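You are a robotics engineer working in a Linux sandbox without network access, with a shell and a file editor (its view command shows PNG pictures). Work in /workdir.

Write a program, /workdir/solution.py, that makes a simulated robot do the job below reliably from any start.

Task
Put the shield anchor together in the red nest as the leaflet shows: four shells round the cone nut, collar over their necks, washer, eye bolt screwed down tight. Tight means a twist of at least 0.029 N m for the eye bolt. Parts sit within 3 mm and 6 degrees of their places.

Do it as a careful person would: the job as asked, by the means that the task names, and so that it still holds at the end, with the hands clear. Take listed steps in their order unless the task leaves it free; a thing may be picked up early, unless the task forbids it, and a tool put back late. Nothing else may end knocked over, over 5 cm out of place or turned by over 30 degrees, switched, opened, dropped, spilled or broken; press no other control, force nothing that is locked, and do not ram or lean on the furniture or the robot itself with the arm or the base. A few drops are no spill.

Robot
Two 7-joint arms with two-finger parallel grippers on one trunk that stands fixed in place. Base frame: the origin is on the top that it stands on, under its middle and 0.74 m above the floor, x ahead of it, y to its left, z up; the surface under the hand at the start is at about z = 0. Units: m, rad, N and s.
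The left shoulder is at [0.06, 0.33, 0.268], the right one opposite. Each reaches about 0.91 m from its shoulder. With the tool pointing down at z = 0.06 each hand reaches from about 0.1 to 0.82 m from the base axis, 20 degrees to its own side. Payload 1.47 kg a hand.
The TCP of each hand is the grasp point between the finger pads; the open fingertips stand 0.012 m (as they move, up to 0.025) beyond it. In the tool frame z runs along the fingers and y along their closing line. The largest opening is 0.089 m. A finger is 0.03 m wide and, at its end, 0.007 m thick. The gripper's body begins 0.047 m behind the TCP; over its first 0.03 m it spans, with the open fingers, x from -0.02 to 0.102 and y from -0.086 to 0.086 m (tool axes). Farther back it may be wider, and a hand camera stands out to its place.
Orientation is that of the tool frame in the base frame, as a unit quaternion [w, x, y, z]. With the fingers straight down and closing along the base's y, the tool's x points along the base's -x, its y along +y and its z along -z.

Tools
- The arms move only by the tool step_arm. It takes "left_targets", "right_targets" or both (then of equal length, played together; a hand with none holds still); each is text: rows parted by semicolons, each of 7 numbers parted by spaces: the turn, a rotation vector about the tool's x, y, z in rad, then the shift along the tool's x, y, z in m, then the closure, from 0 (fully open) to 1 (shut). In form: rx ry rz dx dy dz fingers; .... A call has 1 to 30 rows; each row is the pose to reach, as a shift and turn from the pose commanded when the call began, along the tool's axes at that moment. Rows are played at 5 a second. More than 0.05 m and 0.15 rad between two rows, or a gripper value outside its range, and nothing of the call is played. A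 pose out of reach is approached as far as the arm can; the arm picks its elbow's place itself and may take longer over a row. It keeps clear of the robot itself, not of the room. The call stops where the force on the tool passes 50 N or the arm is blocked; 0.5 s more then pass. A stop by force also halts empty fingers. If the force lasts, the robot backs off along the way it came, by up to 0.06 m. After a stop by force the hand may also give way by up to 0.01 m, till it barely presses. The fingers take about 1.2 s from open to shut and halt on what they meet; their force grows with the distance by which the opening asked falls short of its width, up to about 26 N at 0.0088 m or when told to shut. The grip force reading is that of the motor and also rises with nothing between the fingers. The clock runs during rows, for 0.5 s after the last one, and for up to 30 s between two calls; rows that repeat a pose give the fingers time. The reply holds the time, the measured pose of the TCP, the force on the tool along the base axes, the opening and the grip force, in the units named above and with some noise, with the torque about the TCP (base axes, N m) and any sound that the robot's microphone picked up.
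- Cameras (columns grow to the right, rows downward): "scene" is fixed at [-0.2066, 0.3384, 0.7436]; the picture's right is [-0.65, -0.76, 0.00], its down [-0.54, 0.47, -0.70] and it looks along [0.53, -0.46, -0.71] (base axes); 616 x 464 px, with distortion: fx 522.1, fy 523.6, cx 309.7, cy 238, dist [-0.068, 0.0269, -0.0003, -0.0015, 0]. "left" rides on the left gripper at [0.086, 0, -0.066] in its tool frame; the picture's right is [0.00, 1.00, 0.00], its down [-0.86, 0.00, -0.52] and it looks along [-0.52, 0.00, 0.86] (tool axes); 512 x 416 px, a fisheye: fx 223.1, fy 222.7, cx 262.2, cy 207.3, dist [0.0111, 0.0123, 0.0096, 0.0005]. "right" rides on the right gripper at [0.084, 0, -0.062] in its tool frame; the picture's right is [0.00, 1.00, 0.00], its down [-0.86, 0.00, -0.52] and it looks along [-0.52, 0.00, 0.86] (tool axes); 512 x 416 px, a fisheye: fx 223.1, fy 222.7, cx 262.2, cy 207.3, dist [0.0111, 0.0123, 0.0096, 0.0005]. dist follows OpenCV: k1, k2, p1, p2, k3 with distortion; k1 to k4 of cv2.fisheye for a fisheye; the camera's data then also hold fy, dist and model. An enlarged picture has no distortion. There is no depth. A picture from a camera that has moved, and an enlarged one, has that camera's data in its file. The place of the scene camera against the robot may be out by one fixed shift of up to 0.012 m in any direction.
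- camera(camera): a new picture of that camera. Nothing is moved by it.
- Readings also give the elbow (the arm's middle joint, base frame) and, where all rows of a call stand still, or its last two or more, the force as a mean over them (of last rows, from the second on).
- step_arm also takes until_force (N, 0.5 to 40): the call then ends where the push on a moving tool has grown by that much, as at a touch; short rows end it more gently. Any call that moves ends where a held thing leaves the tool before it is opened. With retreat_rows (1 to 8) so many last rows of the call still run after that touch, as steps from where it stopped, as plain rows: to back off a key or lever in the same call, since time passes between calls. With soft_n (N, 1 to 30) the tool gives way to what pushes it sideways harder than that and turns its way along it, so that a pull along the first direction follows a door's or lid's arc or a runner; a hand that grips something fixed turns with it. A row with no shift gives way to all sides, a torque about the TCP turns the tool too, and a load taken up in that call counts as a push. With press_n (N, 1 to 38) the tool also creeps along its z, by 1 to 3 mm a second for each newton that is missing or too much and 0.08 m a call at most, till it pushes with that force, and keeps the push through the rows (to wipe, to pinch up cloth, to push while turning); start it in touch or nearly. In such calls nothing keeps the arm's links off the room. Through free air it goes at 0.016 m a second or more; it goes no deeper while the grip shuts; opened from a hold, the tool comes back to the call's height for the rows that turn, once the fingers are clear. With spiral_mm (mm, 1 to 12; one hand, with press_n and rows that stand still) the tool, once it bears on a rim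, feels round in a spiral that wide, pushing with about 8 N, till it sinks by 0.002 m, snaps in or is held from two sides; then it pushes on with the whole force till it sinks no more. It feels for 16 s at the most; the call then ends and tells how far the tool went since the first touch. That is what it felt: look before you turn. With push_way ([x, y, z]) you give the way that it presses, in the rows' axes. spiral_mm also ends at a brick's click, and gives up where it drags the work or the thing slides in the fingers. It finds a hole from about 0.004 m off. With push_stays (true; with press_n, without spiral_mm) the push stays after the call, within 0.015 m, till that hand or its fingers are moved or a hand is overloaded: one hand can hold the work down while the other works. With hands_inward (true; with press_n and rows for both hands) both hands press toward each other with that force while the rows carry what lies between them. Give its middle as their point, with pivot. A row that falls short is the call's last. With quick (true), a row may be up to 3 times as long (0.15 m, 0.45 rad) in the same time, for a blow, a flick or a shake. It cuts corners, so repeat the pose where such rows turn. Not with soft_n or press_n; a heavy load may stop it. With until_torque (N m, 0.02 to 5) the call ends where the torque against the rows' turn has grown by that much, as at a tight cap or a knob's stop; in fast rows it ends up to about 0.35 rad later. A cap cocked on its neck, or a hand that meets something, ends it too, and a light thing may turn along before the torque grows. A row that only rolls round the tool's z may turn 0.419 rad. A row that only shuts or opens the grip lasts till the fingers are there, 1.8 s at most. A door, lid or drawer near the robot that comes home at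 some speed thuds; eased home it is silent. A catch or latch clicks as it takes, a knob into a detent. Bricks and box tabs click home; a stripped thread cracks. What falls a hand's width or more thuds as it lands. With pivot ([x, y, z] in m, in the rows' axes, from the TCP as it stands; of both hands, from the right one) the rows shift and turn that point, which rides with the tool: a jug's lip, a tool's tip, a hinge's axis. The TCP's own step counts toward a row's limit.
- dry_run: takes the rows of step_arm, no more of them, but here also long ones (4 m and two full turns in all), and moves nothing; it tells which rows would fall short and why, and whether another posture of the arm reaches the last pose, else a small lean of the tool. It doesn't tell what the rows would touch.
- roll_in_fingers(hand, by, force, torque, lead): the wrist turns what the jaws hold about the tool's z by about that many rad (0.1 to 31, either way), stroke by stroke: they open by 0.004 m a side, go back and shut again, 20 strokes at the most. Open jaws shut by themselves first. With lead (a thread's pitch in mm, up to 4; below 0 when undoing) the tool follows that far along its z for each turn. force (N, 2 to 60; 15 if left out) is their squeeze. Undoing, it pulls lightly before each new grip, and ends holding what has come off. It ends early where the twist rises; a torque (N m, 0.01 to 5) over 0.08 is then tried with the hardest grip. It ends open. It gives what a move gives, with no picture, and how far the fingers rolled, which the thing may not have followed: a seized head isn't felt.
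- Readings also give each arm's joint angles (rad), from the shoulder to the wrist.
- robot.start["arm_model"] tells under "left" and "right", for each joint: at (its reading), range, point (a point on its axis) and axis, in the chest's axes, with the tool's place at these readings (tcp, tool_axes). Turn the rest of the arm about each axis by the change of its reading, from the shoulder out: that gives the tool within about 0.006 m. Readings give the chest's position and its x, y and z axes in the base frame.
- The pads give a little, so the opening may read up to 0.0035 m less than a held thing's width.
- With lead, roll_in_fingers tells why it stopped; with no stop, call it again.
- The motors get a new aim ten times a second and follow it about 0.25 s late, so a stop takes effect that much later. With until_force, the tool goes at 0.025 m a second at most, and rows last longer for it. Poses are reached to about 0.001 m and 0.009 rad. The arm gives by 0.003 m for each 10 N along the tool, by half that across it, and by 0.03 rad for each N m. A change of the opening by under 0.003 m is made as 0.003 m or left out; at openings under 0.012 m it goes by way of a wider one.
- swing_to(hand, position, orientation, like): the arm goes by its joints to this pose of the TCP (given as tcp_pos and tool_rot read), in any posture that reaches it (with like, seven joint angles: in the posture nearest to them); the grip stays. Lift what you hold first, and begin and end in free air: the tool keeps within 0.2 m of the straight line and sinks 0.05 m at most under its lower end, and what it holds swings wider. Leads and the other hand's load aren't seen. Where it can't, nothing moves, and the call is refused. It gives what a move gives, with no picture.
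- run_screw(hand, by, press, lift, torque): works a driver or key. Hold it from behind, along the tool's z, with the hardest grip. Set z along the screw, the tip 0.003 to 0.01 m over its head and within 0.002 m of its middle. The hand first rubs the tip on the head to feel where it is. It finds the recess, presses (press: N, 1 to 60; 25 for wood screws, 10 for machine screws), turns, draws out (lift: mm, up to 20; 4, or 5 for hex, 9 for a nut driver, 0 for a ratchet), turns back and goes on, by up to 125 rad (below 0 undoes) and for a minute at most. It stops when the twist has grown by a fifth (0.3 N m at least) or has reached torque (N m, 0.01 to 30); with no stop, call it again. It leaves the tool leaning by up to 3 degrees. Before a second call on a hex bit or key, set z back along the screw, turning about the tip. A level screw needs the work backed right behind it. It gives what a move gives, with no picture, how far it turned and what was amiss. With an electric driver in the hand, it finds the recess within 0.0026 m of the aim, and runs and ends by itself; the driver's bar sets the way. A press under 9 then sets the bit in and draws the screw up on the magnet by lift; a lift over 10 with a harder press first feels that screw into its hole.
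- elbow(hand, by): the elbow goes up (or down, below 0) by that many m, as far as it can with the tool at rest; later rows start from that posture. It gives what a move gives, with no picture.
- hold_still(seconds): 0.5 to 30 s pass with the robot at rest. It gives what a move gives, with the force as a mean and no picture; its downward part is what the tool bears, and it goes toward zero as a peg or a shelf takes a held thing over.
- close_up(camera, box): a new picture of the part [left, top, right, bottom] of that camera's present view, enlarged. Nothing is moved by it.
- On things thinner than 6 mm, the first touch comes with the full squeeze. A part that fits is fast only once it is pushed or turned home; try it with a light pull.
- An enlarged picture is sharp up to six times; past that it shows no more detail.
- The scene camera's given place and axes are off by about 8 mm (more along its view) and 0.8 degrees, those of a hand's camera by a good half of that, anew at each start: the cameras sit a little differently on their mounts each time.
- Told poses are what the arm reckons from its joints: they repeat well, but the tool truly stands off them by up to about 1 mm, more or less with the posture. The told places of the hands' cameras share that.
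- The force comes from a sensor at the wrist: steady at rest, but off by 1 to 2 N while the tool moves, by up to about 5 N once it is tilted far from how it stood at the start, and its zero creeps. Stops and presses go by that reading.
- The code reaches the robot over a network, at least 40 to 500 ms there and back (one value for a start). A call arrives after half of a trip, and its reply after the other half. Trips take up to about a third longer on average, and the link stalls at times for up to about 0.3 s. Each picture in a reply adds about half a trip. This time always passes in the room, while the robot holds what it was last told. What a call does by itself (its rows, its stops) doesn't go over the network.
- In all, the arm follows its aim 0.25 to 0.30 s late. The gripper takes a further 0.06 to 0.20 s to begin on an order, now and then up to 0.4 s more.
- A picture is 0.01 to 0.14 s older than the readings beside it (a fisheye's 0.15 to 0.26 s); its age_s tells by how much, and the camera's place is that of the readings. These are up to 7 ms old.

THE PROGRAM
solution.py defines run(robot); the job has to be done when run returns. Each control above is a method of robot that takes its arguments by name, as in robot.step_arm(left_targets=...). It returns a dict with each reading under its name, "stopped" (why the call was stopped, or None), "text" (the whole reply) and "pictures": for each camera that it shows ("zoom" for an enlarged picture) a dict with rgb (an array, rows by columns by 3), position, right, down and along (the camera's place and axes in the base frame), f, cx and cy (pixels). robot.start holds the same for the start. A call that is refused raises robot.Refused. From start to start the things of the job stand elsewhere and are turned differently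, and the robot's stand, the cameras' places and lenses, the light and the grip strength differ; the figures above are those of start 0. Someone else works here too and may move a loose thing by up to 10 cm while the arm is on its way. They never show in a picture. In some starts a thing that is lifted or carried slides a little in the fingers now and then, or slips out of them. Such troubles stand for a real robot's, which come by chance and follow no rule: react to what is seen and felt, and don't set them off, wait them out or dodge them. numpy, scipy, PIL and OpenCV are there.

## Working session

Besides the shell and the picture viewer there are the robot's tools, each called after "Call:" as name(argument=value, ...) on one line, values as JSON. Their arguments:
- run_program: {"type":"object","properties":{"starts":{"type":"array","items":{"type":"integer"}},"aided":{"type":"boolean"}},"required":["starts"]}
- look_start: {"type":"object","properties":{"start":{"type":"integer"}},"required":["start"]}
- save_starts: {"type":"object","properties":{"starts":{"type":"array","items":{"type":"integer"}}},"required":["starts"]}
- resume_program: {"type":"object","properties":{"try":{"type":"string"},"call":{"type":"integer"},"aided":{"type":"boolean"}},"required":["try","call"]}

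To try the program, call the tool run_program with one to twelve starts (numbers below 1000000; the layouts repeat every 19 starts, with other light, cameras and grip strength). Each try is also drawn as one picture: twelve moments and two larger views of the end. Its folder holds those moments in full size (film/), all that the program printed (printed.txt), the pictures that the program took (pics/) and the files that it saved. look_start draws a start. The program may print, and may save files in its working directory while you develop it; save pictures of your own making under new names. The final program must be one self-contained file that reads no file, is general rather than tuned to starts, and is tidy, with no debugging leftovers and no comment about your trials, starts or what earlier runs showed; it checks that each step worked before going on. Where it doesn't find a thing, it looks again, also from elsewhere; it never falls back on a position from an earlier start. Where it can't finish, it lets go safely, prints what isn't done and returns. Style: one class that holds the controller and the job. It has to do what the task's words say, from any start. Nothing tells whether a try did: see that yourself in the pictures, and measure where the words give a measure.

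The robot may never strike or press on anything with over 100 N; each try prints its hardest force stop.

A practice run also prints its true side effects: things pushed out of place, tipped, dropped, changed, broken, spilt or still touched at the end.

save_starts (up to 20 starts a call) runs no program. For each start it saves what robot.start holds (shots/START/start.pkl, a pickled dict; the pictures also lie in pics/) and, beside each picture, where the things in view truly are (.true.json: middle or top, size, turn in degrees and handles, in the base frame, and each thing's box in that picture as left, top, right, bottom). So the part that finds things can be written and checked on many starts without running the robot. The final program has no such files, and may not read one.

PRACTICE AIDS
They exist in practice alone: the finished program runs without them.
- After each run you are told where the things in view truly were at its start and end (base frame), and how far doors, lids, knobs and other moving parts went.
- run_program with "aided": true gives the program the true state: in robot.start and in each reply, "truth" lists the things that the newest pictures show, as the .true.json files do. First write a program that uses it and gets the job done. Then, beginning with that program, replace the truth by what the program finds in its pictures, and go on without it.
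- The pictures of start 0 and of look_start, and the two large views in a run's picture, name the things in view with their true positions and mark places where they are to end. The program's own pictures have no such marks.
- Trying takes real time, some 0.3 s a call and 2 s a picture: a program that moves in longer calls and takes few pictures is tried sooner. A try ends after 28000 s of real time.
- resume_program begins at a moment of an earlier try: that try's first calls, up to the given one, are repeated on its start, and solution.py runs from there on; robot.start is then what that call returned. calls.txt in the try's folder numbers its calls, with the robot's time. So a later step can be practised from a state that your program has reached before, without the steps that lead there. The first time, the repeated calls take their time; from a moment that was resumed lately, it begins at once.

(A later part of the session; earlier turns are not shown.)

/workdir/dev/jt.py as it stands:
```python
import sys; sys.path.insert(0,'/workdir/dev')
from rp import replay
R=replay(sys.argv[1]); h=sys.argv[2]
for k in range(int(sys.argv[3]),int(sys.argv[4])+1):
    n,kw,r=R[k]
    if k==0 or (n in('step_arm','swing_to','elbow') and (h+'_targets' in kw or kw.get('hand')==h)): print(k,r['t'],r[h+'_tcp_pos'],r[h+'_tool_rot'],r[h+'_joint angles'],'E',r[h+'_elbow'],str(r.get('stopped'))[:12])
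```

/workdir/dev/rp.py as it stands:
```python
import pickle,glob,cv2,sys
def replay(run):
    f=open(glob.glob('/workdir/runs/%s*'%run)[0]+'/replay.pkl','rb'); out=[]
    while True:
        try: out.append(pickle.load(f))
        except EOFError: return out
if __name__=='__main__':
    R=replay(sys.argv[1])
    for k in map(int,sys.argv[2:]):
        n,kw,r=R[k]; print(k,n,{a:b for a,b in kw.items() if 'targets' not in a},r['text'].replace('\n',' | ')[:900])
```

Call:
run_program(starts=[1,9,2,5,13,14,15,16,17,3,4,7])

```text
start 1: the program ran to its end; ended at 926 s after 525 calls; force stops 0; side effects: none; picture: runs/025_start1/film.png
truly, at the start (base frame, m): cone nut middle [0.212, -0.008, 0.018], turned -147.0 degrees; shield shell middle [0.168, 0.205, 0.06], turned -169.0 degrees; shield shell middle [0.18, 0.142, 0.06], turned -169.0 degrees; shield shell middle [0.234, 0.217, 0.06], turned -169.0 degrees; shield shell middle [0.246, 0.155, 0.06], turned -169.0 degrees; shield collar middle [0.23, -0.26, 0.006], turned -143.0 degrees; thick washer middle [0.19, -0.15, 0.025], turned -95.0 degrees; eye bolt middle [0.445, -0.019, 0.018], turned 0.0 degrees; shield anchor leaflet middle [0.597, -0.058, 0.133], turned -90.0 degrees; shell holder middle [0.207, 0.18, 0.019], turned -79.0 degrees; eye bolt holder middle [0.228, -0.12, 0.029], turned -95.0 degrees
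truly, at the end (base frame, m): cone nut middle [0.315, -0.004, 0.03], turned 67.0 degrees; shield shell middle [0.305, -0.004, 0.063], turned -180.0 degrees; shield shell middle [0.324, -0.005, 0.063], turned -2.0 degrees; shield shell middle [0.315, 0.005, 0.063], turned 91.0 degrees; shield shell middle [0.315, -0.014, 0.063], turned -89.0 degrees; shield collar middle [0.315, -0.005, 0.105], turned 55.0 degrees; thick washer middle [0.315, -0.004, 0.112], turned 75.0 degrees; eye bolt middle [0.315, -0.004, 0.107], turned 93.0 degrees; shell holder middle [0.207, 0.18, 0.019], turned -79.0 degrees; eye bolt holder middle [0.228, -0.12, 0.029], turned -95.0 degrees
The shield anchor is together and its eye bolt is tight.
t=926 real=2129 cpu=102

start 9: the program ran to its end; ended at 852 s after 520 calls; force stops 0; side effects: none; picture: runs/025_start9/film.png
truly, at the start (base frame, m): cone nut middle [0.43, 0.047, 0.018], turned 81.0 degrees; shield shell middle [0.3, 0.249, 0.06], turned 165.0 degrees; shield shell middle [0.284, 0.187, 0.06], turned 165.0 degrees; shield shell middle [0.366, 0.232, 0.06], turned 165.0 degrees; shield shell middle [0.349, 0.17, 0.06], turned 165.0 degrees; shield collar middle [0.368, -0.1, 0.006], turned 69.0 degrees; thick washer middle [0.151, -0.138, 0.025], turned -103.0 degrees; eye bolt middle [0.091, -0.151, 0.018], turned -21.0 degrees; shield anchor leaflet middle [0.588, -0.001, 0.133], turned -93.0 degrees; shell holder middle [0.325, 0.21, 0.019], turned -105.0 degrees; eye bolt holder middle [0.193, -0.113, 0.029], turned -103.0 degrees
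truly, at the end (base frame, m): cone nut middle [0.315, -0.005, 0.03], turned -112.0 degrees; shield shell middle [0.305, -0.004, 0.063], turned 177.0 degrees; shield shell middle [0.324, -0.004, 0.063], turned 5.0 degrees; shield shell middle [0.315, 0.005, 0.063], turned 90.0 degrees; shield shell middle [0.315, -0.014, 0.063], turned -90.0 degrees; shield collar middle [0.315, -0.004, 0.105], turned 156.0 degrees; thick washer middle [0.315, -0.004, 0.112], turned 73.0 degrees; eye bolt middle [0.315, -0.005, 0.107], turned 85.0 degrees; shell holder middle [0.325, 0.21, 0.019], turned -105.0 degrees; eye bolt holder middle [0.194, -0.113, 0.029], turned -102.0 degrees
The shield anchor is together and its eye bolt is tight.
t=852 real=2080 cpu=108

start 2: the program did not end by itself; ended at 58 s after 26 calls; force stops 0; side effects: none; picture: runs/025_start2/film.png
truly, at the start (base frame, m): cone nut middle [0.393, 0.089, 0.018], turned -50.0 degrees; shield shell middle [0.269, 0.251, 0.06], turned -166.0 degrees; shield shell middle [0.284, 0.189, 0.06], turned -166.0 degrees; shield shell middle [0.334, 0.268, 0.06], turned -166.0 degrees; shield shell middle [0.35, 0.206, 0.06], turned -166.0 degrees; shield collar middle [0.22, -0.043, 0.006], turned -31.0 degrees; thick washer middle [0.358, -0.139, 0.025], turned -83.0 degrees; eye bolt middle [0.421, -0.2, 0.017], turned -73.0 degrees; shield anchor leaflet middle [0.618, -0.03, 0.133], turned -91.0 degrees; eye bolt holder middle [0.39, -0.101, 0.029], turned -83.0 degrees; shell holder middle [0.309, 0.228, 0.019], turned -76.0 degrees
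truly, at the end (base frame, m): cone nut middle [0.393, 0.089, 0.018], turned -50.0 degrees; shield shell middle [0.269, 0.251, 0.06], turned -166.0 degrees; shield shell middle [0.284, 0.189, 0.06], turned -166.0 degrees; shield shell middle [0.334, 0.268, 0.06], turned -166.0 degrees; shield shell middle [0.35, 0.206, 0.06], turned -166.0 degrees; shield collar middle [0.22, -0.043, 0.006], turned -31.0 degrees; thick washer middle [0.358, -0.139, 0.025], turned -83.0 degrees; eye bolt middle [0.421, -0.2, 0.017], turned -73.0 degrees; shell holder middle [0.309, 0.228, 0.019], turned -76.0 degrees; eye bolt holder middle [0.39, -0.101, 0.029], turned -83.0 degrees; shield anchor leaflet middle [0.618, -0.03, 0.133], turned -91.0 degrees

start 5: the program ran to its end; ended at 782 s after 449 calls; force stops 0; side effects: shield eye is still touched; picture: runs/025_start5/film.png
truly, at the start (base frame, m): cone nut middle [0.322, -0.385, 0.011], turned 117.0 degrees; shield shell middle [0.359, 0.106, 0.06], turned -170.0 degrees; shield shell middle [0.369, 0.042, 0.06], turned -170.0 degrees; shield shell middle [0.426, 0.117, 0.06], turned -170.0 degrees; shield shell middle [0.436, 0.054, 0.06], turned -170.0 degrees; shield collar middle [0.236, 0.07, 0.006], turned -127.0 degrees; thick washer middle [0.315, -0.261, 0.025], turned -107.0 degrees; eye bolt middle [0.299, -0.145, 0.018], turned 175.0 degrees; shield anchor leaflet middle [0.611, 0.003, 0.133], turned -93.0 degrees; shell holder middle [0.397, 0.08, 0.019], turned -80.0 degrees; eye bolt holder middle [0.359, -0.239, 0.029], turned -107.0 degrees
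truly, at the end (base frame, m): cone nut middle [0.315, -0.005, 0.03], turned -101.0 degrees; shield shell middle [0.315, 0.005, 0.063], turned 88.0 degrees; shield shell middle [0.315, -0.015, 0.063], turned -89.0 degrees; shield shell middle [0.324, -0.005, 0.063], turned -1.0 degrees; shield shell middle [0.306, -0.005, 0.063], turned -179.0 degrees; shield collar middle [0.315, -0.005, 0.105], turned 83.0 degrees; thick washer middle [0.317, -0.005, 0.113], turned -168.0 degrees; eye bolt middle [0.27, 0.07, 0.213], turned -139.0 degrees; shell holder middle [0.397, 0.08, 0.019], turned -80.0 degrees; eye bolt holder middle [0.359, -0.239, 0.029], turned -107.0 degrees; shield anchor leaflet middle [0.611, 0.003, 0.133], turned -93.0 degrees
Trying again, since the cone nut slipped out of the right hand.
Trying again, since the right hand fell short of its goal.
Trying again, since the right hand fell short of its goal.
Trying again, since the right hand fell short of its goal.
Trying again, since the right hand fell short of its goal.
Trying again, since the right hand fell short of its goal.
Trying again, since the right hand fell short of its goal.
Trying again, since the right hand fell short of its goal.
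Trying again, since the right hand fell short of its goal.
Stopped, since the eye bolt gives trouble again and again. Not done: put in the eye bolt, screw the eye bolt down tight
The hands are not clear, since the right hand fell short of its goal.
t=782 real=1511 cpu=112

start 13: the program ran to its end; ended at 1310 s after 774 calls; force stops 0; side effects: none; picture: runs/025_start13/film.png
truly, at the start (base frame, m): cone nut middle [0.342, 0.027, 0.018], turned 34.0 degrees; shield shell middle [0.142, 0.173, 0.06], turned -172.0 degrees; shield shell middle [0.151, 0.109, 0.06], turned -172.0 degrees; shield shell middle [0.21, 0.182, 0.06], turned -172.0 degrees; shield shell middle [0.219, 0.119, 0.06], turned -172.0 degrees; shield collar middle [0.194, 0.01, 0.01], turned 8.0 degrees; thick washer middle [0.197, -0.303, 0.025], turned -100.0 degrees; eye bolt middle [0.346, -0.329, 0.017], turned 25.0 degrees; shield anchor leaflet middle [0.514, -0.155, 0.133], turned -90.0 degrees; eye bolt holder middle [0.238, -0.275, 0.029], turned -100.0 degrees; shell holder middle [0.18, 0.146, 0.019], turned -82.0 degrees
truly, at the end (base frame, m): shield shell middle [0.206, -0.055, 0.063], turned 177.0 degrees; shield shell middle [0.225, -0.055, 0.063], turned 4.0 degrees; shield shell middle [0.215, -0.046, 0.063], turned 89.0 degrees; shield shell middle [0.215, -0.065, 0.063], turned -91.0 degrees; shield collar middle [0.215, -0.055, 0.105], turned -179.0 degrees; thick washer middle [0.215, -0.055, 0.112], turned -39.0 degrees; eye bolt middle [0.215, -0.055, 0.107], turned -96.0 degrees; eye bolt holder middle [0.238, -0.275, 0.029], turned -100.0 degrees; shield anchor leaflet middle [0.514, -0.155, 0.133], turned -90.0 degrees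; shell holder middle [0.18, 0.146, 0.019], turned -82.0 degrees
Trying again, since the left arm was stopped: stopped in row 5 (left hand): the arm was blocked (forearm on something outside); the commanded pose is now the measured one.
Trying again, since the collar does not go in.
Trying again, since the collar does not go in.
Trying again, since the collar does not go in.
The shield anchor is together and its eye bolt is tight.
t=1310 real=2938 cpu=173

start 14: the program ran to its end; ended at 928 s after 544 calls; force stops 0; side effects: none; picture: runs/025_start14/film.png
truly, at the start (base frame, m): cone nut middle [0.389, 0.004, 0.018], turned 145.0 degrees; shield shell middle [0.275, 0.293, 0.06], turned 171.0 degrees; shield shell middle [0.265, 0.23, 0.06], turned 171.0 degrees; shield shell middle [0.342, 0.283, 0.06], turned 171.0 degrees; shield shell middle [0.333, 0.219, 0.06], turned 171.0 degrees; shield collar middle [0.325, 0.019, 0.006], turned 68.0 degrees; thick washer middle [0.27, -0.143, 0.025], turned -108.0 degrees; eye bolt middle [0.164, 0.122, 0.018], turned -21.0 degrees; shield anchor leaflet middle [0.537, -0.015, 0.133], turned -88.0 degrees; shell holder middle [0.304, 0.256, 0.019], turned -99.0 degrees; eye bolt holder middle [0.315, -0.122, 0.029], turned -108.0 degrees
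truly, at the end (base frame, m): shield shell middle [0.255, 0.095, 0.063], turned 178.0 degrees; shield shell middle [0.274, 0.095, 0.063], turned 3.0 degrees; shield shell middle [0.265, 0.104, 0.063], turned 91.0 degrees; shield shell middle [0.265, 0.085, 0.063], turned -89.0 degrees; shield collar middle [0.265, 0.094, 0.105], turned -132.0 degrees; thick washer middle [0.265, 0.094, 0.112], turned 78.0 degrees; eye bolt middle [0.265, 0.095, 0.107], turned 86.0 degrees; shell holder middle [0.304, 0.256, 0.019], turned -99.0 degrees; eye bolt holder middle [0.315, -0.122, 0.029], turned -108.0 degrees; folded red t-shirt middle [0.209, -0.692, 0.029], turned -89.0 degrees; folded red t-shirt middle [0.216, -0.689, 0.009], turned -91.0 degrees
Trying again, since the eye bolt is not where it was.
The shield anchor is together and its eye bolt is tight.
t=928 real=2107 cpu=129

start 15: the program ran to its end; ended at 1167 s after 534 calls; force stops 0; side effects: none; picture: runs/025_start15/film.png
truly, at the start (base frame, m): cone nut middle [0.33, 0.136, 0.011], turned -16.0 degrees; shield shell middle [0.187, 0.232, 0.06], turned -173.0 degrees; shield shell middle [0.194, 0.169, 0.06], turned -173.0 degrees; shield shell middle [0.254, 0.24, 0.06], turned -173.0 degrees; shield shell middle [0.262, 0.177, 0.06], turned -173.0 degrees; shield collar middle [0.345, -0.145, 0.006], turned 72.0 degrees; thick washer middle [0.178, -0.156, 0.025], turned -108.0 degrees; eye bolt middle [0.156, -0.056, 0.017], turned 31.0 degrees; shield anchor leaflet middle [0.575, -0.152, 0.133], turned -88.0 degrees; shell holder middle [0.224, 0.204, 0.019], turned -83.0 degrees; eye bolt holder middle [0.223, -0.134, 0.029], turned -108.0 degrees
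truly, at the end (base frame, m): cone nut middle [0.315, -0.005, 0.03], turned 100.0 degrees; shield shell middle [0.305, -0.005, 0.063], turned -179.0 degrees; shield shell middle [0.324, -0.005, 0.063], turned 2.0 degrees; shield shell middle [0.315, 0.005, 0.063], turned 89.0 degrees; shield shell middle [0.315, -0.014, 0.063], turned -90.0 degrees; shield collar middle [0.315, -0.005, 0.105], turned 133.0 degrees; thick washer middle [0.315, -0.004, 0.112], turned 72.0 degrees; eye bolt middle [0.315, -0.005, 0.107], turned 85.0 degrees; shell holder middle [0.224, 0.204, 0.019], turned -83.0 degrees; eye bolt holder middle [0.223, -0.134, 0.029], turned -108.0 degrees; shield anchor leaflet middle [0.575, -0.152, 0.133], turned -88.0 degrees
The shield anchor is together and its eye bolt is tight.
t=1166 real=2549 cpu=109

start 16: the program ran to its end; ended at 1015 s after 509 calls; force stops 0; side effects: none; picture: runs/025_start16/film.png
truly, at the start (base frame, m): cone nut middle [0.34, -0.053, 0.018], turned 89.0 degrees; shield shell middle [0.284, 0.294, 0.06], turned 175.0 degrees; shield shell middle [0.278, 0.23, 0.06], turned 175.0 degrees; shield shell middle [0.352, 0.287, 0.06], turned 175.0 degrees; shield shell middle [0.346, 0.223, 0.06], turned 175.0 degrees; shield collar middle [0.126, 0.176, 0.006], turned 63.0 degrees; thick washer middle [0.267, -0.194, 0.025], turned -107.0 degrees; eye bolt middle [0.212, -0.084, 0.018], turned -87.0 degrees; shield anchor leaflet middle [0.511, -0.022, 0.133], turned -92.0 degrees; eye bolt holder middle [0.311, -0.171, 0.029], turned -107.0 degrees; shell holder middle [0.315, 0.259, 0.019], turned -95.0 degrees
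truly, at the end (base frame, m): cone nut middle [0.215, 0.095, 0.03], turned 120.0 degrees; shield shell middle [0.205, 0.095, 0.063], turned 180.0 degrees; shield shell middle [0.224, 0.095, 0.063], turned 1.0 degrees; shield shell middle [0.215, 0.105, 0.063], turned 88.0 degrees; shield shell middle [0.215, 0.086, 0.063], turned -88.0 degrees; shield collar middle [0.215, 0.095, 0.105], turned -86.0 degrees; thick washer middle [0.215, 0.095, 0.112], turned -58.0 degrees; eye bolt middle [0.215, 0.095, 0.107], turned 92.0 degrees; shell holder middle [0.315, 0.259, 0.019], turned -96.0 degrees; eye bolt holder middle [0.311, -0.171, 0.029], turned -107.0 degrees; folded red t-shirt middle [0.159, -0.692, 0.029], turned -89.0 degrees; folded red t-shirt middle [0.166, -0.689, 0.009], turned -91.0 degrees
The shield anchor is together and its eye bolt is tight.
t=1014 real=2329 cpu=107

start 17: the program ran to its end; ended at 952 s after 541 calls; force stops 0; side effects: none; picture: runs/025_start17/film.png
truly, at the start (base frame, m): cone nut middle [0.161, 0.097, 0.018], turned 160.0 degrees; shield shell middle [0.294, 0.364, 0.06], turned -166.0 degrees; shield shell middle [0.31, 0.302, 0.06], turned -166.0 degrees; shield shell middle [0.36, 0.38, 0.06], turned -166.0 degrees; shield shell middle [0.376, 0.318, 0.06], turned -166.0 degrees; shield collar middle [0.083, 0.016, 0.006], turned 13.0 degrees; thick washer middle [0.245, -0.053, 0.025], turned -81.0 degrees; eye bolt middle [0.351, -0.104, 0.018], turned 101.0 degrees; shield anchor leaflet middle [0.553, -0.009, 0.133], turned -87.0 degrees; eye bolt holder middle [0.275, -0.014, 0.029], turned -81.0 degrees; shell holder middle [0.335, 0.341, 0.019], turned -76.0 degrees
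truly, at the end (base frame, m): cone nut middle [0.265, 0.145, 0.03], turned -155.0 degrees; shield shell middle [0.255, 0.145, 0.063], turned 177.0 degrees; shield shell middle [0.274, 0.145, 0.063], turned 1.0 degrees; shield shell middle [0.265, 0.154, 0.063], turned 89.0 degrees; shield shell middle [0.265, 0.135, 0.063], turned -90.0 degrees; shield collar middle [0.265, 0.145, 0.105], turned 70.0 degrees; thick washer middle [0.265, 0.145, 0.112], turned 74.0 degrees; eye bolt middle [0.265, 0.145, 0.107], turned -97.0 degrees; shell holder middle [0.335, 0.341, 0.019], turned -76.0 degrees; folded red t-shirt middle [0.209, -0.642, 0.029], turned -89.0 degrees; folded red t-shirt middle [0.216, -0.639, 0.009], turned -91.0 degrees
Trying again, since the cone nut is not where it was.
The shield anchor is together and its eye bolt is tight.
t=952 real=2203 cpu=137

start 3: the program ran to its end; ended at 1291 s after 605 calls; force stops 0; side effects: none; picture: runs/025_start3/film.png
truly, at the start (base frame, m): cone nut middle [0.372, 0.006, 0.018], turned 165.0 degrees; shield shell middle [0.355, 0.21, 0.06], turned 178.0 degrees; shield shell middle [0.353, 0.146, 0.06], turned 178.0 degrees; shield shell middle [0.423, 0.208, 0.06], turned 178.0 degrees; shield shell middle [0.421, 0.144, 0.06], turned 178.0 degrees; shield collar middle [0.279, -0.044, 0.006], turned 60.0 degrees; thick washer middle [0.253, -0.226, 0.025], turned -75.0 degrees; eye bolt middle [0.434, -0.203, 0.018], turned 1.0 degrees; shell holder middle [0.388, 0.177, 0.019], turned -92.0 degrees; eye bolt holder middle [0.279, -0.184, 0.029], turned -75.0 degrees; shield anchor leaflet middle [0.611, 0.03, 0.133], turned -92.0 degrees
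truly, at the end (base frame, m): cone nut middle [0.315, 0.045, 0.03], turned -151.0 degrees; shield shell middle [0.305, 0.045, 0.063], turned -178.0 degrees; shield shell middle [0.315, 0.055, 0.063], turned 89.0 degrees; shield shell middle [0.325, 0.045, 0.063], turned -2.0 degrees; shield shell middle [0.263, 0.148, 0.003], turned -56.0 degrees; shield collar middle [0.279, -0.044, 0.006], turned 60.0 degrees; thick washer middle [0.253, -0.226, 0.025], turned -75.0 degrees; eye bolt middle [0.434, -0.203, 0.018], turned 1.0 degrees; eye bolt holder middle [0.279, -0.184, 0.029], turned -75.0 degrees; shell holder middle [0.388, 0.177, 0.019], turned -92.0 degrees; folded red t-shirt middle [0.259, -0.742, 0.029], turned -89.0 degrees; folded red t-shirt middle [0.266, -0.739, 0.009], turned -91.0 degrees
Trying again, since the shell 2 slipped out of the left hand.
Trying again, since the left arm was stopped: stopped in row 1 (left hand): the held thing left the tool; the commanded pose is now the measured one.
Trying again, since the fingers did not shut on the shell 4.
Trying again, since the fingers did not shut on the shell 4.
Trying again, since the shell 4 is not where it was.
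Trying again, since the fingers did not shut on the shell 4.
Trying again, since the shell 4 is not where it was.
Trying again, since the fingers did not shut on the shell 4.
Trying again, since the shell 4 is not where it was.
Stopped, since the shell 4 gives trouble again and again. Not done: put in the shell 4, put in the collar, put in the washer, put in the eye bolt, screw the eye bolt down tight
t=1290 real=2115 cpu=221

start 4: the program ran to its end; ended at 1331 s after 670 calls; force stops 0; side effects: none; picture: runs/025_start4/film.png
truly, at the start (base frame, m): cone nut middle [0.4, -0.014, 0.018], turned -37.0 degrees; shield shell middle [0.356, 0.205, 0.06], turned 149.0 degrees; shield shell middle [0.324, 0.15, 0.06], turned 149.0 degrees; shield shell middle [0.415, 0.17, 0.06], turned 149.0 degrees; shield shell middle [0.382, 0.115, 0.06], turned 149.0 degrees; shield collar middle [0.098, -0.06, 0.006], turned 23.0 degrees; thick washer middle [0.185, -0.17, 0.025], turned -58.0 degrees; eye bolt middle [0.068, -0.132, 0.018], turned -131.0 degrees; shield anchor leaflet middle [0.598, -0.036, 0.133], turned -85.0 degrees; shell holder middle [0.369, 0.16, 0.019], turned -121.0 degrees; eye bolt holder middle [0.198, -0.122, 0.029], turned -58.0 degrees
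truly, at the end (base frame, m): cone nut middle [0.315, -0.005, 0.03], turned -112.0 degrees; shield shell middle [0.376, 0.062, 0.003], turned -117.0 degrees; shield shell middle [0.315, 0.005, 0.063], turned 88.0 degrees; shield shell middle [0.325, -0.004, 0.063], turned 2.0 degrees; shield shell middle [0.306, -0.004, 0.063], turned -179.0 degrees; shield collar middle [0.098, -0.06, 0.006], turned 23.0 degrees; thick washer middle [0.185, -0.17, 0.025], turned -58.0 degrees; eye bolt middle [0.068, -0.132, 0.018], turned -131.0 degrees; shell holder middle [0.368, 0.16, 0.019], turned -121.0 degrees; eye bolt holder middle [0.198, -0.122, 0.029], turned -58.0 degrees
Trying again, since the cone nut slipped out of the right hand.
Trying again, since no hand has a clear way there.
Trying again, since the cone nut slipped out of the left hand.
Trying again, since the shell 2 does not sit right.
Trying again, since the shell 3 slipped out of the left hand.
Trying again, since no hand has a clear way there.
Trying again, since no hand has a clear way there.
Trying again, since no hand has a clear way there.
Trying again, since no hand has a clear way there.
Trying again, since no hand has a clear way there.
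Trying again, since no hand has a clear way there.
Trying again, since no hand has a clear way there.
Trying again, since no hand has a clear way there.
Stopped, since the shell 4 gives trouble again and again. Not done: put in the shell 4, put in the collar, put in the washer, put in the eye bolt, screw the eye bolt down tight
t=1331 real=2358 cpu=323

start 7: the program did not end by itself; ended at 52 s after 26 calls; force stops 0; side effects: none; picture: runs/025_start7/film.png
truly, at the start (base frame, m): cone nut middle [0.243, -0.196, 0.018], turned -142.0 degrees; shield shell middle [0.322, 0.309, 0.06], turned -156.0 degrees; shield shell middle [0.348, 0.251, 0.06], turned -156.0 degrees; shield shell middle [0.384, 0.337, 0.06], turned -156.0 degrees; shield shell middle [0.41, 0.279, 0.06], turned -156.0 degrees; shield collar middle [0.153, 0.185, 0.006], turned -103.0 degrees; thick washer middle [0.255, -0.054, 0.025], turned -103.0 degrees; eye bolt middle [0.173, 0.026, 0.018], turned 32.0 degrees; shell holder middle [0.366, 0.294, 0.019], turned -66.0 degrees; shield anchor leaflet middle [0.541, -0.119, 0.133], turned -79.0 degrees; eye bolt holder middle [0.298, -0.028, 0.029], turned -103.0 degrees
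truly, at the end (base frame, m): cone nut middle [0.243, -0.196, 0.018], turned -142.0 degrees; shield shell middle [0.322, 0.309, 0.06], turned -156.0 degrees; shield shell middle [0.348, 0.251, 0.06], turned -156.0 degrees; shield shell middle [0.384, 0.337, 0.06], turned -156.0 degrees; shield shell middle [0.41, 0.279, 0.06], turned -156.0 degrees; shield collar middle [0.153, 0.185, 0.006], turned -103.0 degrees; thick washer middle [0.255, -0.054, 0.025], turned -103.0 degrees; eye bolt middle [0.173, 0.026, 0.018], turned 32.0 degrees; eye bolt holder middle [0.298, -0.028, 0.029], turned -103.0 degrees; shell holder middle [0.366, 0.294, 0.019], turned -66.0 degrees; shield anchor leaflet middle [0.541, -0.119, 0.133], turned -79.0 degrees
```

```bash
cd /workdir; cat runs/025_start2/printed.txt; tail -5 runs/025_start2/log.txt; tail -4 runs/025_start2/calls.txt | cut -c1-200; cat runs/025_start7/printed.txt; tail -3 runs/025_start7/log.txt; free -m; cat /sys/fs/cgroup/memory.max /sys/fs/cgroup/memory.peak /sys/fs/cgroup/memory.events 2>/dev/null; df -h /workdir | tail -1; du -sh runs
```

```text
   12 #4 INSTALL cone nut
   12 #4 survey for cone nut
   20 #9   cal left 0.91 [-0.9  1.6  2.4 -0.3  0.3  0.2]
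   30 #14   cal right 0.95 [-4.  -3.   1.2  0.3 -0.1 -0.1]
23 53.5 s step_arm
24 57.4 s step_arm
25 57.7 s camera
26 58.0 s camera
    9 #4 survey for cone nut
   18 #9   cal left 0.97 [-3.2 -0.9  4.5 -0.3 -0.2  0.2]
   26 #14   cal right 0.95 [-0.5  2.2  1.   0.7 -0.1 -0.1]
               total        used        free      shared  buff/cache   available
Mem:            3984         355        3464          13         395        3629
Swap:              0           0           0
/dev/vda        252G  5.7G   76G   7% /
3.7G	runs
```

```bash
cd /workdir; grep -v tops runs/025_start5/log.txt | tail -42 | cut -c1-200; python dev/jt.py 025_start5 right 405 440 | cut -c1-190
```

```text
  674 #382   plan left cost 1.37 gap 30.0 elbow 291 open 89 polar [393.2 -22.3 271.2  82.3  -0.   -0. ]
  676 #386   sight washer [316.4  -5.9 137. ] tilt(2.1 -1.5 +1) hd-164 m0.92/108 nest [315.7  -5.2   0.7] tilt(0.0 -0.1 +1) hd-0 m0.82/484 slid [ 0.8  0.3  0.2 -2.  -1.8  1.6] [40]
  685 #390   release right [316.5  -5.3 110.6] tilt(0.0 0.1 +1) hd-165 m0.92/108 F [-0.7 -0.4  1.8]
  688 #395   sight washer [317.8  -6.4 112. ] tilt(-0.3 -0.1 +1) hd-163 m0.88/329 nest [316.   -5.6   0.7] tilt(0.0 -0.1 +1) hd-0 m0.78/522  [41]
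  688 #395 INSTALL eye bolt
  700 #398   plan right cost 2.33 gap 6.5 elbow 495 open 30 polar [287.2  36.9  34.3  48.4 -18.9 -21.5]
  709 #401   locate eye bolt [ 299.8 -137.2   17.3] tilt(4.3 85.3 +0) hd86 m0.69/185 [42]
  709 #402   plan right cost 1.95 gap 7.1 elbow 493 open 30 polar [287.2  37.1  34.6  49.1 -20.2 -20.4]
  721 #409   locate eye bolt [ 300.1 -138.    17.2] tilt(4.6 84.9 +0) hd85 m0.62/177 [43]
  732 #416   took eye bolt side right w15.2
  732 #417   plan right cost 3.76 gap 29.7 elbow 510 open 0 polar [334.7  54.  200.   29.1  43.7 -78.7]
  738 #419   plan left cost 0.32 gap 27.8 elbow 395 open 27 polar [335.6 -51.  280.1 -84.3   0.1   0. ]
  747 #424   locate eye bolt [270.7  69.7 221.8] tilt(-0.0 -0.6 +1) hd-139 m0.60/334 [44]
  747 #425   plan left cost 0.20 gap 25.5 elbow 394 open 27 polar [335.4 -51.1 280.7 -87.8   0.4   0.5]
  754 #432   locate eye bolt [270.8  69.5 221.6] tilt(0.2 0.7 +1) hd-147 m0.83/286 [45]
  762 #437   release right [270.2  69.9 221.8] tilt(0.0 0.6 +1) hd-146 m0.00/0 F [-1.6 -1.5 -3.5]
  766 #439   took eye bolt top left w12.4
  773 #441 TROUBLE in travel : the right hand fell short of its goal 
  773 #441 RECOVER eye bolt False
  773 #441 INSTALL eye bolt
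  774 #442 TROUBLE in travel : the right hand fell short of its goal 
  774 #442 RECOVER eye bolt False
  774 #442 INSTALL eye bolt
  775 #443 TROUBLE in travel : the right hand fell short of its goal 
  775 #443 RECOVER eye bolt True
  775 #443 PUT DOWN
  776 #444 TROUBLE in travel : the right hand fell short of its goal 
  776 #444 RECOVER eye bolt False
  776 #444 INSTALL eye bolt
  777 #445 TROUBLE in travel : the right hand fell short of its goal 
  777 #445 RECOVER eye bolt False
  777 #445 INSTALL eye bolt
  778 #446 TROUBLE in travel : the right hand fell short of its goal 
  778 #446 RECOVER eye bolt True
  778 #446 PUT DOWN
  779 #447 TROUBLE in travel : the right hand fell short of its goal 
  779 #447 RECOVER eye bolt False
  779 #447 INSTALL eye bolt
  780 #448 TROUBLE in travel : the right hand fell short of its goal 
  780 #448 TROUBLE in persist : the eye bolt gives trouble again and again 
  780 #448 PUT DOWN
  782 #449 TROUBLE in travel : the right hand fell short of its goal 
405 713.3 [0.23, -0.1497, 0.1445] [0.191, 0.709, 0.659, 0.161] [0.876, -0.974, 0.389, 3.096, -0.215, 0.829, -0.237] E [-0.093, -0.4831, 0.4731] None
406 718.0 [0.2761, -0.1553, 0.0589] [0.194, 0.706, 0.663, 0.156] [0.267, -0.473, 0.623, 3.096, -0.766, 0.223, 0.098] E [-0.04, -0.3259, 0.5481] None
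407 719.4 [0.2836, -0.1561, 0.045] [0.191, 0.708, 0.66, 0.16] [0.01, -0.391, 0.777, 3.042, -1.07, 0.14, 0.337] E [-0.0172, -0.2939, 0.5531] None
408 720.8 [0.2877, -0.1569, 0.0361] [0.192, 0.708, 0.661, 0.155] [-0.164, -0.335, 0.906, 2.993, -1.262, 0.126, 0.496] E [0.0019, -0.2789, 0.5551] None
410 722.5 [0.2884, -0.158, 0.0367] [0.191, 0.709, 0.661, 0.155] [-0.152, -0.339, 0.89, 2.997, -1.25, 0.126, 0.48] E [0.0012, -0.2798, 0.5549] None
411 723.6 [0.289, -0.1573, 0.0362] [0.191, 0.706, 0.663, 0.16] [-0.173, -0.326, 0.897, 2.983, -1.351, 0.124, 0.56] E [0.005, -0.2789, 0.556] None
412 724.7 [0.2875, -0.1572, 0.0359] [0.191, 0.709, 0.661, 0.155] [-0.133, -0.323, 0.873, 2.99, -1.281, 0.141, 0.51] E [0.005, -0.2819, 0.5572] None
413 726.0 [0.2892, -0.1578, 0.0349] [0.191, 0.709, 0.661, 0.155] [-0.166, -0.312, 0.892, 2.981, -1.321, 0.14, 0.538] E [0.0091, -0.2801, 0.5569] None
414 727.5 [0.2892, -0.1575, 0.0349] [0.191, 0.707, 0.663, 0.158] [-0.182, -0.318, 0.904, 2.979, -1.354, 0.129, 0.564] E [0.008, -0.278, 0.5569] None
415 729.8 [0.2724, -0.1563, 0.0657] [0.191, 0.707, 0.663, 0.157] [0.431, -0.496, 0.456, 3.105, -0.784, 0.291, 0.096] E [-0.039, -0.35, 0.5481] None
416 731.5 [0.2295, -0.1481, 0.1446] [0.193, 0.708, 0.661, 0.157] [0.977, -0.927, 0.255, 3.079, -0.37, 0.859, -0.127] E [-0.0651, -0.4921, 0.4841] None
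418 737.8 [0.2689, 0.0503, 0.2001] [-0.469, 0.528, 0.469, 0.529] [2.532, -1.271, -2.096, 2.894, -0.789, -0.922, -1.038] E [0.322, -0.4569, 0.329] None
438 763.1 [0.2687, 0.0507, 0.2002] [-0.47, 0.527, 0.47, 0.53] [2.532, -1.272, -2.096, 2.894, -0.791, -0.918, -1.038] E [0.322, -0.4579, 0.3289] None
439 765.8 [0.2552, -0.0595, 0.2003] [-0.469, 0.53, 0.469, 0.53] [2.501, -0.798, -2.562, 2.99, -1.431, -1.183, -0.567] E [0.27, -0.451, 0.4411] None
440 770.5 [0.3275, -0.3071, 0.2978] [-0.198, 0.927, -0.269, 0.169] [1.67, 0.815, -2.539, 2.503, -2.183, -1.468, 2.506] E [0.0721, -0.144, 0.4999] None
```

```bash
cd /workdir; dmesg 2>/dev/null | grep -i -E "oom|killed" | tail -3; grep -v tops runs/025_start13/log.txt | grep -n -E "TROUBLE|plan|INSTALL|stop" | cut -c1-170 | head -40; grep -A45 "INSTALL collar" runs/025_start13/log.txt | head -75 | cut -c1-210
```

```text
1:   12 #4 INSTALL cone nut
23:   93 #40   plan left cost 0.22 gap 30.0 elbow 311 open 34 polar [415.5 -46.9  50.    1.2   0.   -0.1]
25:  102 #44   plan left cost 0.05 gap 30.0 elbow 300 open 34 polar [413.  -47.2  50.    1.8  -0.   -1.4]
28:  120 #57   plan left cost 0.23 gap 30.0 elbow 300 open 0 polar [416.6 -68.   62.4  83.   -0.   -0. ]
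29:  123 #59   plan right cost 1.40 gap 30.0 elbow 269 open 89 polar [278.1  18.4 221.2 -78.4  -0.    0. ]
31:  135 #66    stop: stopped in row 16 (left hand): the force on the tool changed by as much as was asked; the commanded pose now lies on the
35:  138 #70 INSTALL shell 1
36:  146 #73   plan left cost 2.47 gap 30.0 elbow 309 open 20 polar [212.  -44.4 121.6 141.3   0.   -0.1]
38:  150 #77   plan left cost 2.54 gap 30.0 elbow 306 open 20 polar [212.  -44.5 121.6 144.    0.1  -0.2]
41:  168 #92   plan left cost 0.47 gap 30.0 elbow 323 open 0 polar [419.4 -66.9 135.8 -22.9  -0.    0. ]
42:  176 #95   plan right cost 1.40 gap 30.0 elbow 265 open 89 polar [277.7  18.5 271.2 -78.5  -0.    0. ]
46:  195 #112 INSTALL shell 2
47:  207 #116   plan right cost 0.24 gap 30.0 elbow 314 open 20 polar [476.2  70.3 121.5  27.5  -0.4  -0.1]
49:  216 #121   plan right cost 0.06 gap 30.0 elbow 264 open 20 polar [476.6  70.4 121.5  29.4  -0.2  -0.2]
52:  233 #136   plan right cost 0.48 gap 30.0 elbow 369 open 0 polar [310.8  62.  135.5  28.2  -0.   -0. ]
53:  237 #138   plan left cost 1.51 gap 30.0 elbow 290 open 89 polar [329.4 -37.3 271.2  97.3   0.   -0. ]
57:  257 #155 INSTALL shell 3
59:  270 #160   plan left cost 5.49 gap 30.0 elbow 521 open 20 polar [178.9 -62.  121.5 -19.1   0.1  -0. ]
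60:  279 #162    stop: stopped in row 5 (left hand): the arm was blocked (forearm on something outside); the commanded pose is now the measured
61:  279 #162 TROUBLE in play : the left arm was stopped: stopped in row 5 (left hand): the arm was blocked (forearm on something outside); the commanded pose is now the 
64:  281 #163 INSTALL shell 3
82:  401 #214   plan left cost 2.27 gap 30.0 elbow 495 open 20 polar [178.6 -61.9 121.5 -19.    0.2  -0. ]
84:  409 #219   plan left cost 2.44 gap 30.0 elbow 499 open 20 polar [177.8 -62.4 121.5 -19.9   0.   -0.4]
87:  426 #234   plan left cost 1.28 gap 30.0 elbow 495 open 0 polar [ 408.3  -67.5  135.2 -112.5    0.     0. ]
88:  432 #237   plan right cost 1.40 gap 30.0 elbow 262 open 89 polar [278.4  18.4 271.2 -78.5  -0.    0. ]
92:  452 #254 INSTALL shell 4
93:  467 #258   plan left cost 0.39 gap 30.0 elbow 469 open 20 polar [239.7 -67.2 121.5 -13.7   0.4  -0.2]
95:  474 #263   plan left cost 0.22 gap 30.0 elbow 472 open 20 polar [239.  -67.5 121.5 -14.5  -0.1  -0.4]
98:  492 #278   plan left cost 0.24 gap 30.0 elbow 471 open 0 polar [423.1 -68.5 135.7  68.7  -0.   -0. ]
99:  497 #280   plan right cost 1.40 gap 30.0 elbow 265 open 89 polar [277.   18.7 271.2 -78.7  -0.    0. ]
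103:  516 #297 INSTALL collar
104:  528 #301   plan left cost 0.66 gap 12.1 elbow 442 open 41 polar [339.4 -66.9  33.6  29.6  -4.7 -20.9]
106:  536 #305   plan left cost 0.53 gap 11.2 elbow 441 open 41 polar [339.  -67.2  33.8  34.1  -3.6 -20. ]
109:  557 #320   plan left cost 0.89 gap 30.0 elbow 437 open 0 polar [364.1 -15.6 200.  -96.2 -89.5   9.6]
110:  564 #323   plan right cost 3.26 gap 7.9 elbow 410 open 41 polar [505.   54.8 200.  -56.2  50.  -74.8]
112:  570 #328   plan right cost 3.11 gap 5.6 elbow 344 open 41 polar [504.2  54.6 200.5  69.3  -9.3 -81.6]
114:  579 #334   plan right cost 3.15 gap 8.4 elbow 243 open 41 polar [503.2  54.8 202.1 -59.5  50.4 -73. ]
116:  588 #340   plan right cost 3.09 gap 5.8 elbow 242 open 41 polar [504.2  54.6 200.8  69.8  -9.6 -81.7]
121:  624 #363   plan right cost 0.33 gap 30.0 elbow 276 open 0 polar [315.6  60.3 130.5 -74.8  19.4   5.3]
122:  632 #366   plan left cost 1.50 gap 30.0 elbow 300 open 89 polar [330.4 -37.2 271.2  97.2   0.   -0. ]
  516 #297 INSTALL collar
  528 #301   plan left cost 0.66 gap 12.1 elbow 442 open 41 polar [339.4 -66.9  33.6  29.6  -4.7 -20.9]
  536 #304   locate collar [193.1  10.9  15.2] tilt(4.3 -19.9 -1) hd12 m0.53/163 [27]
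  536 #305   plan left cost 0.53 gap 11.2 elbow 441 open 41 polar [339.  -67.2  33.8  34.1  -3.6 -20. ]
  547 #312   locate collar [193.7  11.1  15.2] tilt(5.0 -19.7 -1) hd13 m0.67/152 [28]
  557 #319   took collar bottom left w26.4
  557 #320   plan left cost 0.89 gap 30.0 elbow 437 open 0 polar [364.1 -15.6 200.  -96.2 -89.5   9.6]
  564 #323   plan right cost 3.26 gap 7.9 elbow 410 open 41 polar [505.   54.8 200.  -56.2  50.  -74.8]
  570 #327   locate collar [364.3 108.9 199. ] tilt(-22.5 -67.4 +0) hd-112 m0.64/429 [29]
  570 #328   plan right cost 3.11 gap 5.6 elbow 344 open 41 polar [504.2  54.6 200.5  69.3  -9.3 -81.6]
  579 #333   locate collar [360.3 109.8 200.8] tilt(-20.6 -69.2 +0) hd-111 m0.61/443 [30]
  579 #334   plan right cost 3.15 gap 8.4 elbow 243 open 41 polar [503.2  54.8 202.1 -59.5  50.4 -73. ]
  588 #339   locate collar [364.6 108.7 199.1] tilt(-22.6 -67.2 +0) hd-113 m0.59/429 [31]
  588 #340   plan right cost 3.09 gap 5.8 elbow 242 open 41 polar [504.2  54.6 200.8  69.8  -9.6 -81.7]
  597 #345   locate collar [360.4 109.8 200.7] tilt(-20.7 -69.2 +0) hd-111 m0.63/442 [32]
  605 #353   locate collar [360.9 110.5 200.8] tilt(-21.3 -68.5 +0) hd-111 m0.66/416 [33]
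  612 #358   release left [360.9 110.5 201. ] tilt(-21.3 -68.5 +0) hd-111 m0.00/0 F [-0.8 -0.1  2.7]
  616 #360   took collar top right w26.4
  624 #363   plan right cost 0.33 gap 30.0 elbow 276 open 0 polar [315.6  60.3 130.5 -74.8  19.4   5.3]
  632 #366   plan left cost 1.50 gap 30.0 elbow 300 open 89 polar [330.4 -37.2 271.2  97.2   0.   -0. ]
  635 #370   sight collar [216.9 -56.  130.3] tilt(-4.1 0.7 +1) hd-136 m0.75/178 nest [217.  -55.9   0.4] tilt(0.1 -0.0 +1) hd-0 m0.80/428 slid [-0.5  1.6  0.2  3.5  2.1 -1.7] [34]
  635 #370       tops [-0.  -1.1 47. ]/0.00 [  8.4  -0.2 109.5]/0.95 [ -9.2   0.3 109.2]/0.83 [ -0.1   8.5 109.4]/0.85 [  0.3  -8.9 109.4]/0.85
  642 #374    stop: stopped in row 5 (right hand): the force on the tool changed by as much as was asked; the commanded pose now lies on the
  642 #374   touched; to go [ -0.6  -0.5 -12.6] tcp z 140.8
  644 #378   sight collar [216.2 -56.3 130.5] tilt(0.2 -0.4 +1) hd-135 m0.65/177 nest [217.1 -55.8   0.2] tilt(0.0 -0.0 +1) hd-0 m0.78/426 slid [-0.  -0.3 -0.3 -0.5  0.3  0.5] [35]
  644 #378       tops [-0.1 -1.2 47.1]/1.00 [  8.5  -0.1 109.6]/0.98 [ -9.1   0.4 109.3]/0.81 [ -0.1   8.5 109.4]/0.89 [  0.6  -8.6 109.5]/0.89
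  650 #382    stop: stopped in row 5 (right hand): the force on the tool changed by as much as was asked; the commanded pose now lies on the
  650 #382   touched; to go [ -0.6  -0.1 -12.2] tcp z 140.5
  652 #386   sight collar [217.1 -56.4 130.9] tilt(-1.6 0.5 +1) hd-136 m0.72/170 nest [217.1 -56.    0.1] tilt(-0.0 -0.0 +1) hd-0 m0.81/425 slid [ 0.1  0.6  0.3  1.6  0.6 -0.8] [36]
  652 #386       tops [-0.3 -1.3 47.2]/0.75 [  8.5  -0.1 109.5]/0.94 [ -9.    0.5 109.3]/0.83 [ -0.    8.5 109.4]/0.88 [  0.6  -8.8 109.4]/0.89
  660 #390    stop: stopped in row 4 (right hand): the force on the tool changed by as much as was asked; the commanded pose now lies on the
  660 #390   touched; to go [ -0.2   0.3 -12.4] tcp z 140.3
  661 #391 TROUBLE in put_in : the collar does not go in 
  661 #391 RECOVER collar False
  661 #391 INSTALL collar
  664 #393   plan right cost 0.60 gap 30.0 elbow 211 open 0 polar [317.5  60.1 129.9 -43.1  17.3  18.9]
  667 #395   plan left cost 1.68 gap 30.0 elbow 299 open 89 polar [329.1 -29.3 305.   89.3  -0.   -0. ]
  670 #399   sight collar [216.6 -56.7 131.4] tilt(0.7 -0.0 +1) hd-105 m0.59/211 nest [216.9 -55.1  -0. ] tilt(-0.1 -0.0 +1) hd-0 m0.82/423 slid [ 0.4 -0.6  0.  -0.8 -0.3  0.1] [37]
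  670 #399       tops [-0.4 -1.3 47.3]/0.50 [  8.6  -0.2 109.5]/0.91 [ -9.1   0.  109.1]/0.83 [ -0.2   8.3 109.2]/0.86 [  0.3  -9.1 109.3]/0.82
  677 #403    stop: stopped in row 5 (right hand): the force on the tool changed by as much as was asked; the commanded pose now lies on the
  677 #403   touched; to go [ -0.3  -0.2 -12.8] tcp z 140.5
  679 #407   sight collar [216.7 -56.  129. ] tilt(-1.2 -0.2 +1) hd-105 m0.66/211 nest [216.8 -54.8  -0.2] tilt(-0.2 -0.0 +1) hd-0 m0.82/418 slid [ 0.3 -0.4 -1.3  1.3  0.6 -0.5] [38]
  679 #407       tops [-0.4 -1.3 47.3]/0.00 [  8.6  -0.3 109.5]/0.89 [ -9.3  -0.2 108.9]/0.79 [ -0.4   8.1 109. ]/0.83 [  0.1  -9.2 109.2]/0.78
  686 #411    stop: stopped in row 5 (right hand): the force on the tool changed by as much as was asked; the commanded pose now lies on the
  686 #411   touched; to go [ -0.6   0.5 -11.1] tcp z 140.0
  688 #415   sight collar [216.2 -55.  132. ] tilt(1.8 0.7 +1) hd-105 m0.60/211 nest [217.  -55.1  -0.2] tilt(-0.2 -0.0 +1) hd-0 m0.80/415 slid [-0.   0.6  1.4 -1.4 -1.  -0.2] [39]
  688 #415       tops [-0.5 -1.3 47.3]/0.25 [  8.5  -0.2 109.6]/0.87 [ -9.4  -0.1 108.9]/0.80 [ -0.5   8.1 108.9]/0.92 [  0.   -9.1 109.2]/0.81
  696 #419    stop: stopped in row 5 (right hand): the force on the tool changed by as much as was asked; the commanded pose now lies on the
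  696 #419   touched; to go [ -0.6  -0.2 -12.7] tcp z 140.2
  697 #420 TROUBLE in put_in : the collar does not go in 
  697 #420 RECOVER collar False
  697 #420 INSTALL collar
  700 #422   plan right cost 0.61 gap 30.0 elbow 222 open 0 polar [ 317.2   59.9  129.5 -102.3   23.9   -5.1]
  704 #424   plan left cost 1.91 gap 30.0 elbow 292 open 89 polar [276.9 -39.8 271.2 114.8   0.   -0. ]
  706 #428   sight collar [218.  -55.5 130.2] tilt(-3.2 1.0 +1) hd-163 m0.70/176 nest [216.7 -56.4  -0.4] tilt(-0.1 0.0 +1) hd0 m0.78/407 slid [-1.4  0.7 -0.6  2.2  2.8  2.2] [40]
  706 #428       tops [-0.5 -1.1 47.6]/0.67 [  8.3  -0.1 109.7]/0.94 [ -9.2  -0.4 109.2]/0.86 [ -0.1   8.6 109.3]/0.95 [  0.1  -8.7 109.5]/0.90
  714 #432    stop: stopped in row 5 (right hand): the force on the tool changed by as much as was asked; the commanded pose now lies on the
  714 #432   touched; to go [  0.7  -0.5 -12.3] tcp z 140.0
  715 #436   sight collar [216.8 -57.6 130.6] tilt(-2.3 2.6 +1) hd-165 m0.66/184 nest [216.4 -56.7  -0.5] tilt(-0.1 0.1 +1) hd0 m0.77/404 slid [ 0.2  0.6  0.4  3.3  1.6 -0.5] [41]
  715 #436       tops [-0.5 -1.1 47.6]/0.50 [  8.3  -0.1 109.7]/0.95 [ -9.1   0.5 109.5]/0.93 [ -0.1   8.7 109.5]/0.93 [  0.1  -8.6 109.6]/0.89
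  723 #440    stop: stopped in row 5 (right hand): the force on the tool changed by as much as was asked; the commanded pose now lies on the
  723 #440   touched; to go [ -0.3  -0.5 -12.4] tcp z 139.4
  724 #444   sight collar [216.5 -57.8 130.3] tilt(-2.4 2.5 +1) hd-165 m0.64/182 nest [216.5 -57.   -0.6] tilt(-0.0 0.1 +1) hd0 m0.75/404 slid [-0.3  1.1 -0.2  2.9  2.1  0.1] [42]
  724 #444       tops [-0.5 -1.2 47.7]/0.33 [  8.4  -0.1 109.7]/0.96 [ -9.1   0.3 109.5]/0.91 [ -0.2   8.7 109.5]/0.92 [  0.2  -8.6 109.7]/0.88
  732 #448    stop: stopped in row 5 (right hand): the force on the tool changed by as much as was asked; the commanded pose now lies on the
  732 #448   touched; to go [  0.2  -0.7 -11.8] tcp z 138.6
  733 #449 TROUBLE in put_in : the collar does not go in 
  733 #449 RECOVER collar True
  733 #449 PUT DOWN
  736 #451   plan right cost 0.22 gap 30.0 elbow 213 open 0 polar [408.   54.   34.7  -0.   -0.   -0. ]
  749 #454    stop: stopped in row 14 (right hand): the force on the tool changed by as much as was asked; the commanded pose now lies on th
  749 #454   touched; to go [ 0.3 -0.7 -3.5] tcp z 35.2
  749 #454   release right [308.3  11.2   8.1] tilt(-18.6 -28.7 +1) hd-61 m0.64/182 F [ 0.2  0.9 -0.7]
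  752 #456 INSTALL collar
  752 #456 survey for collar
```

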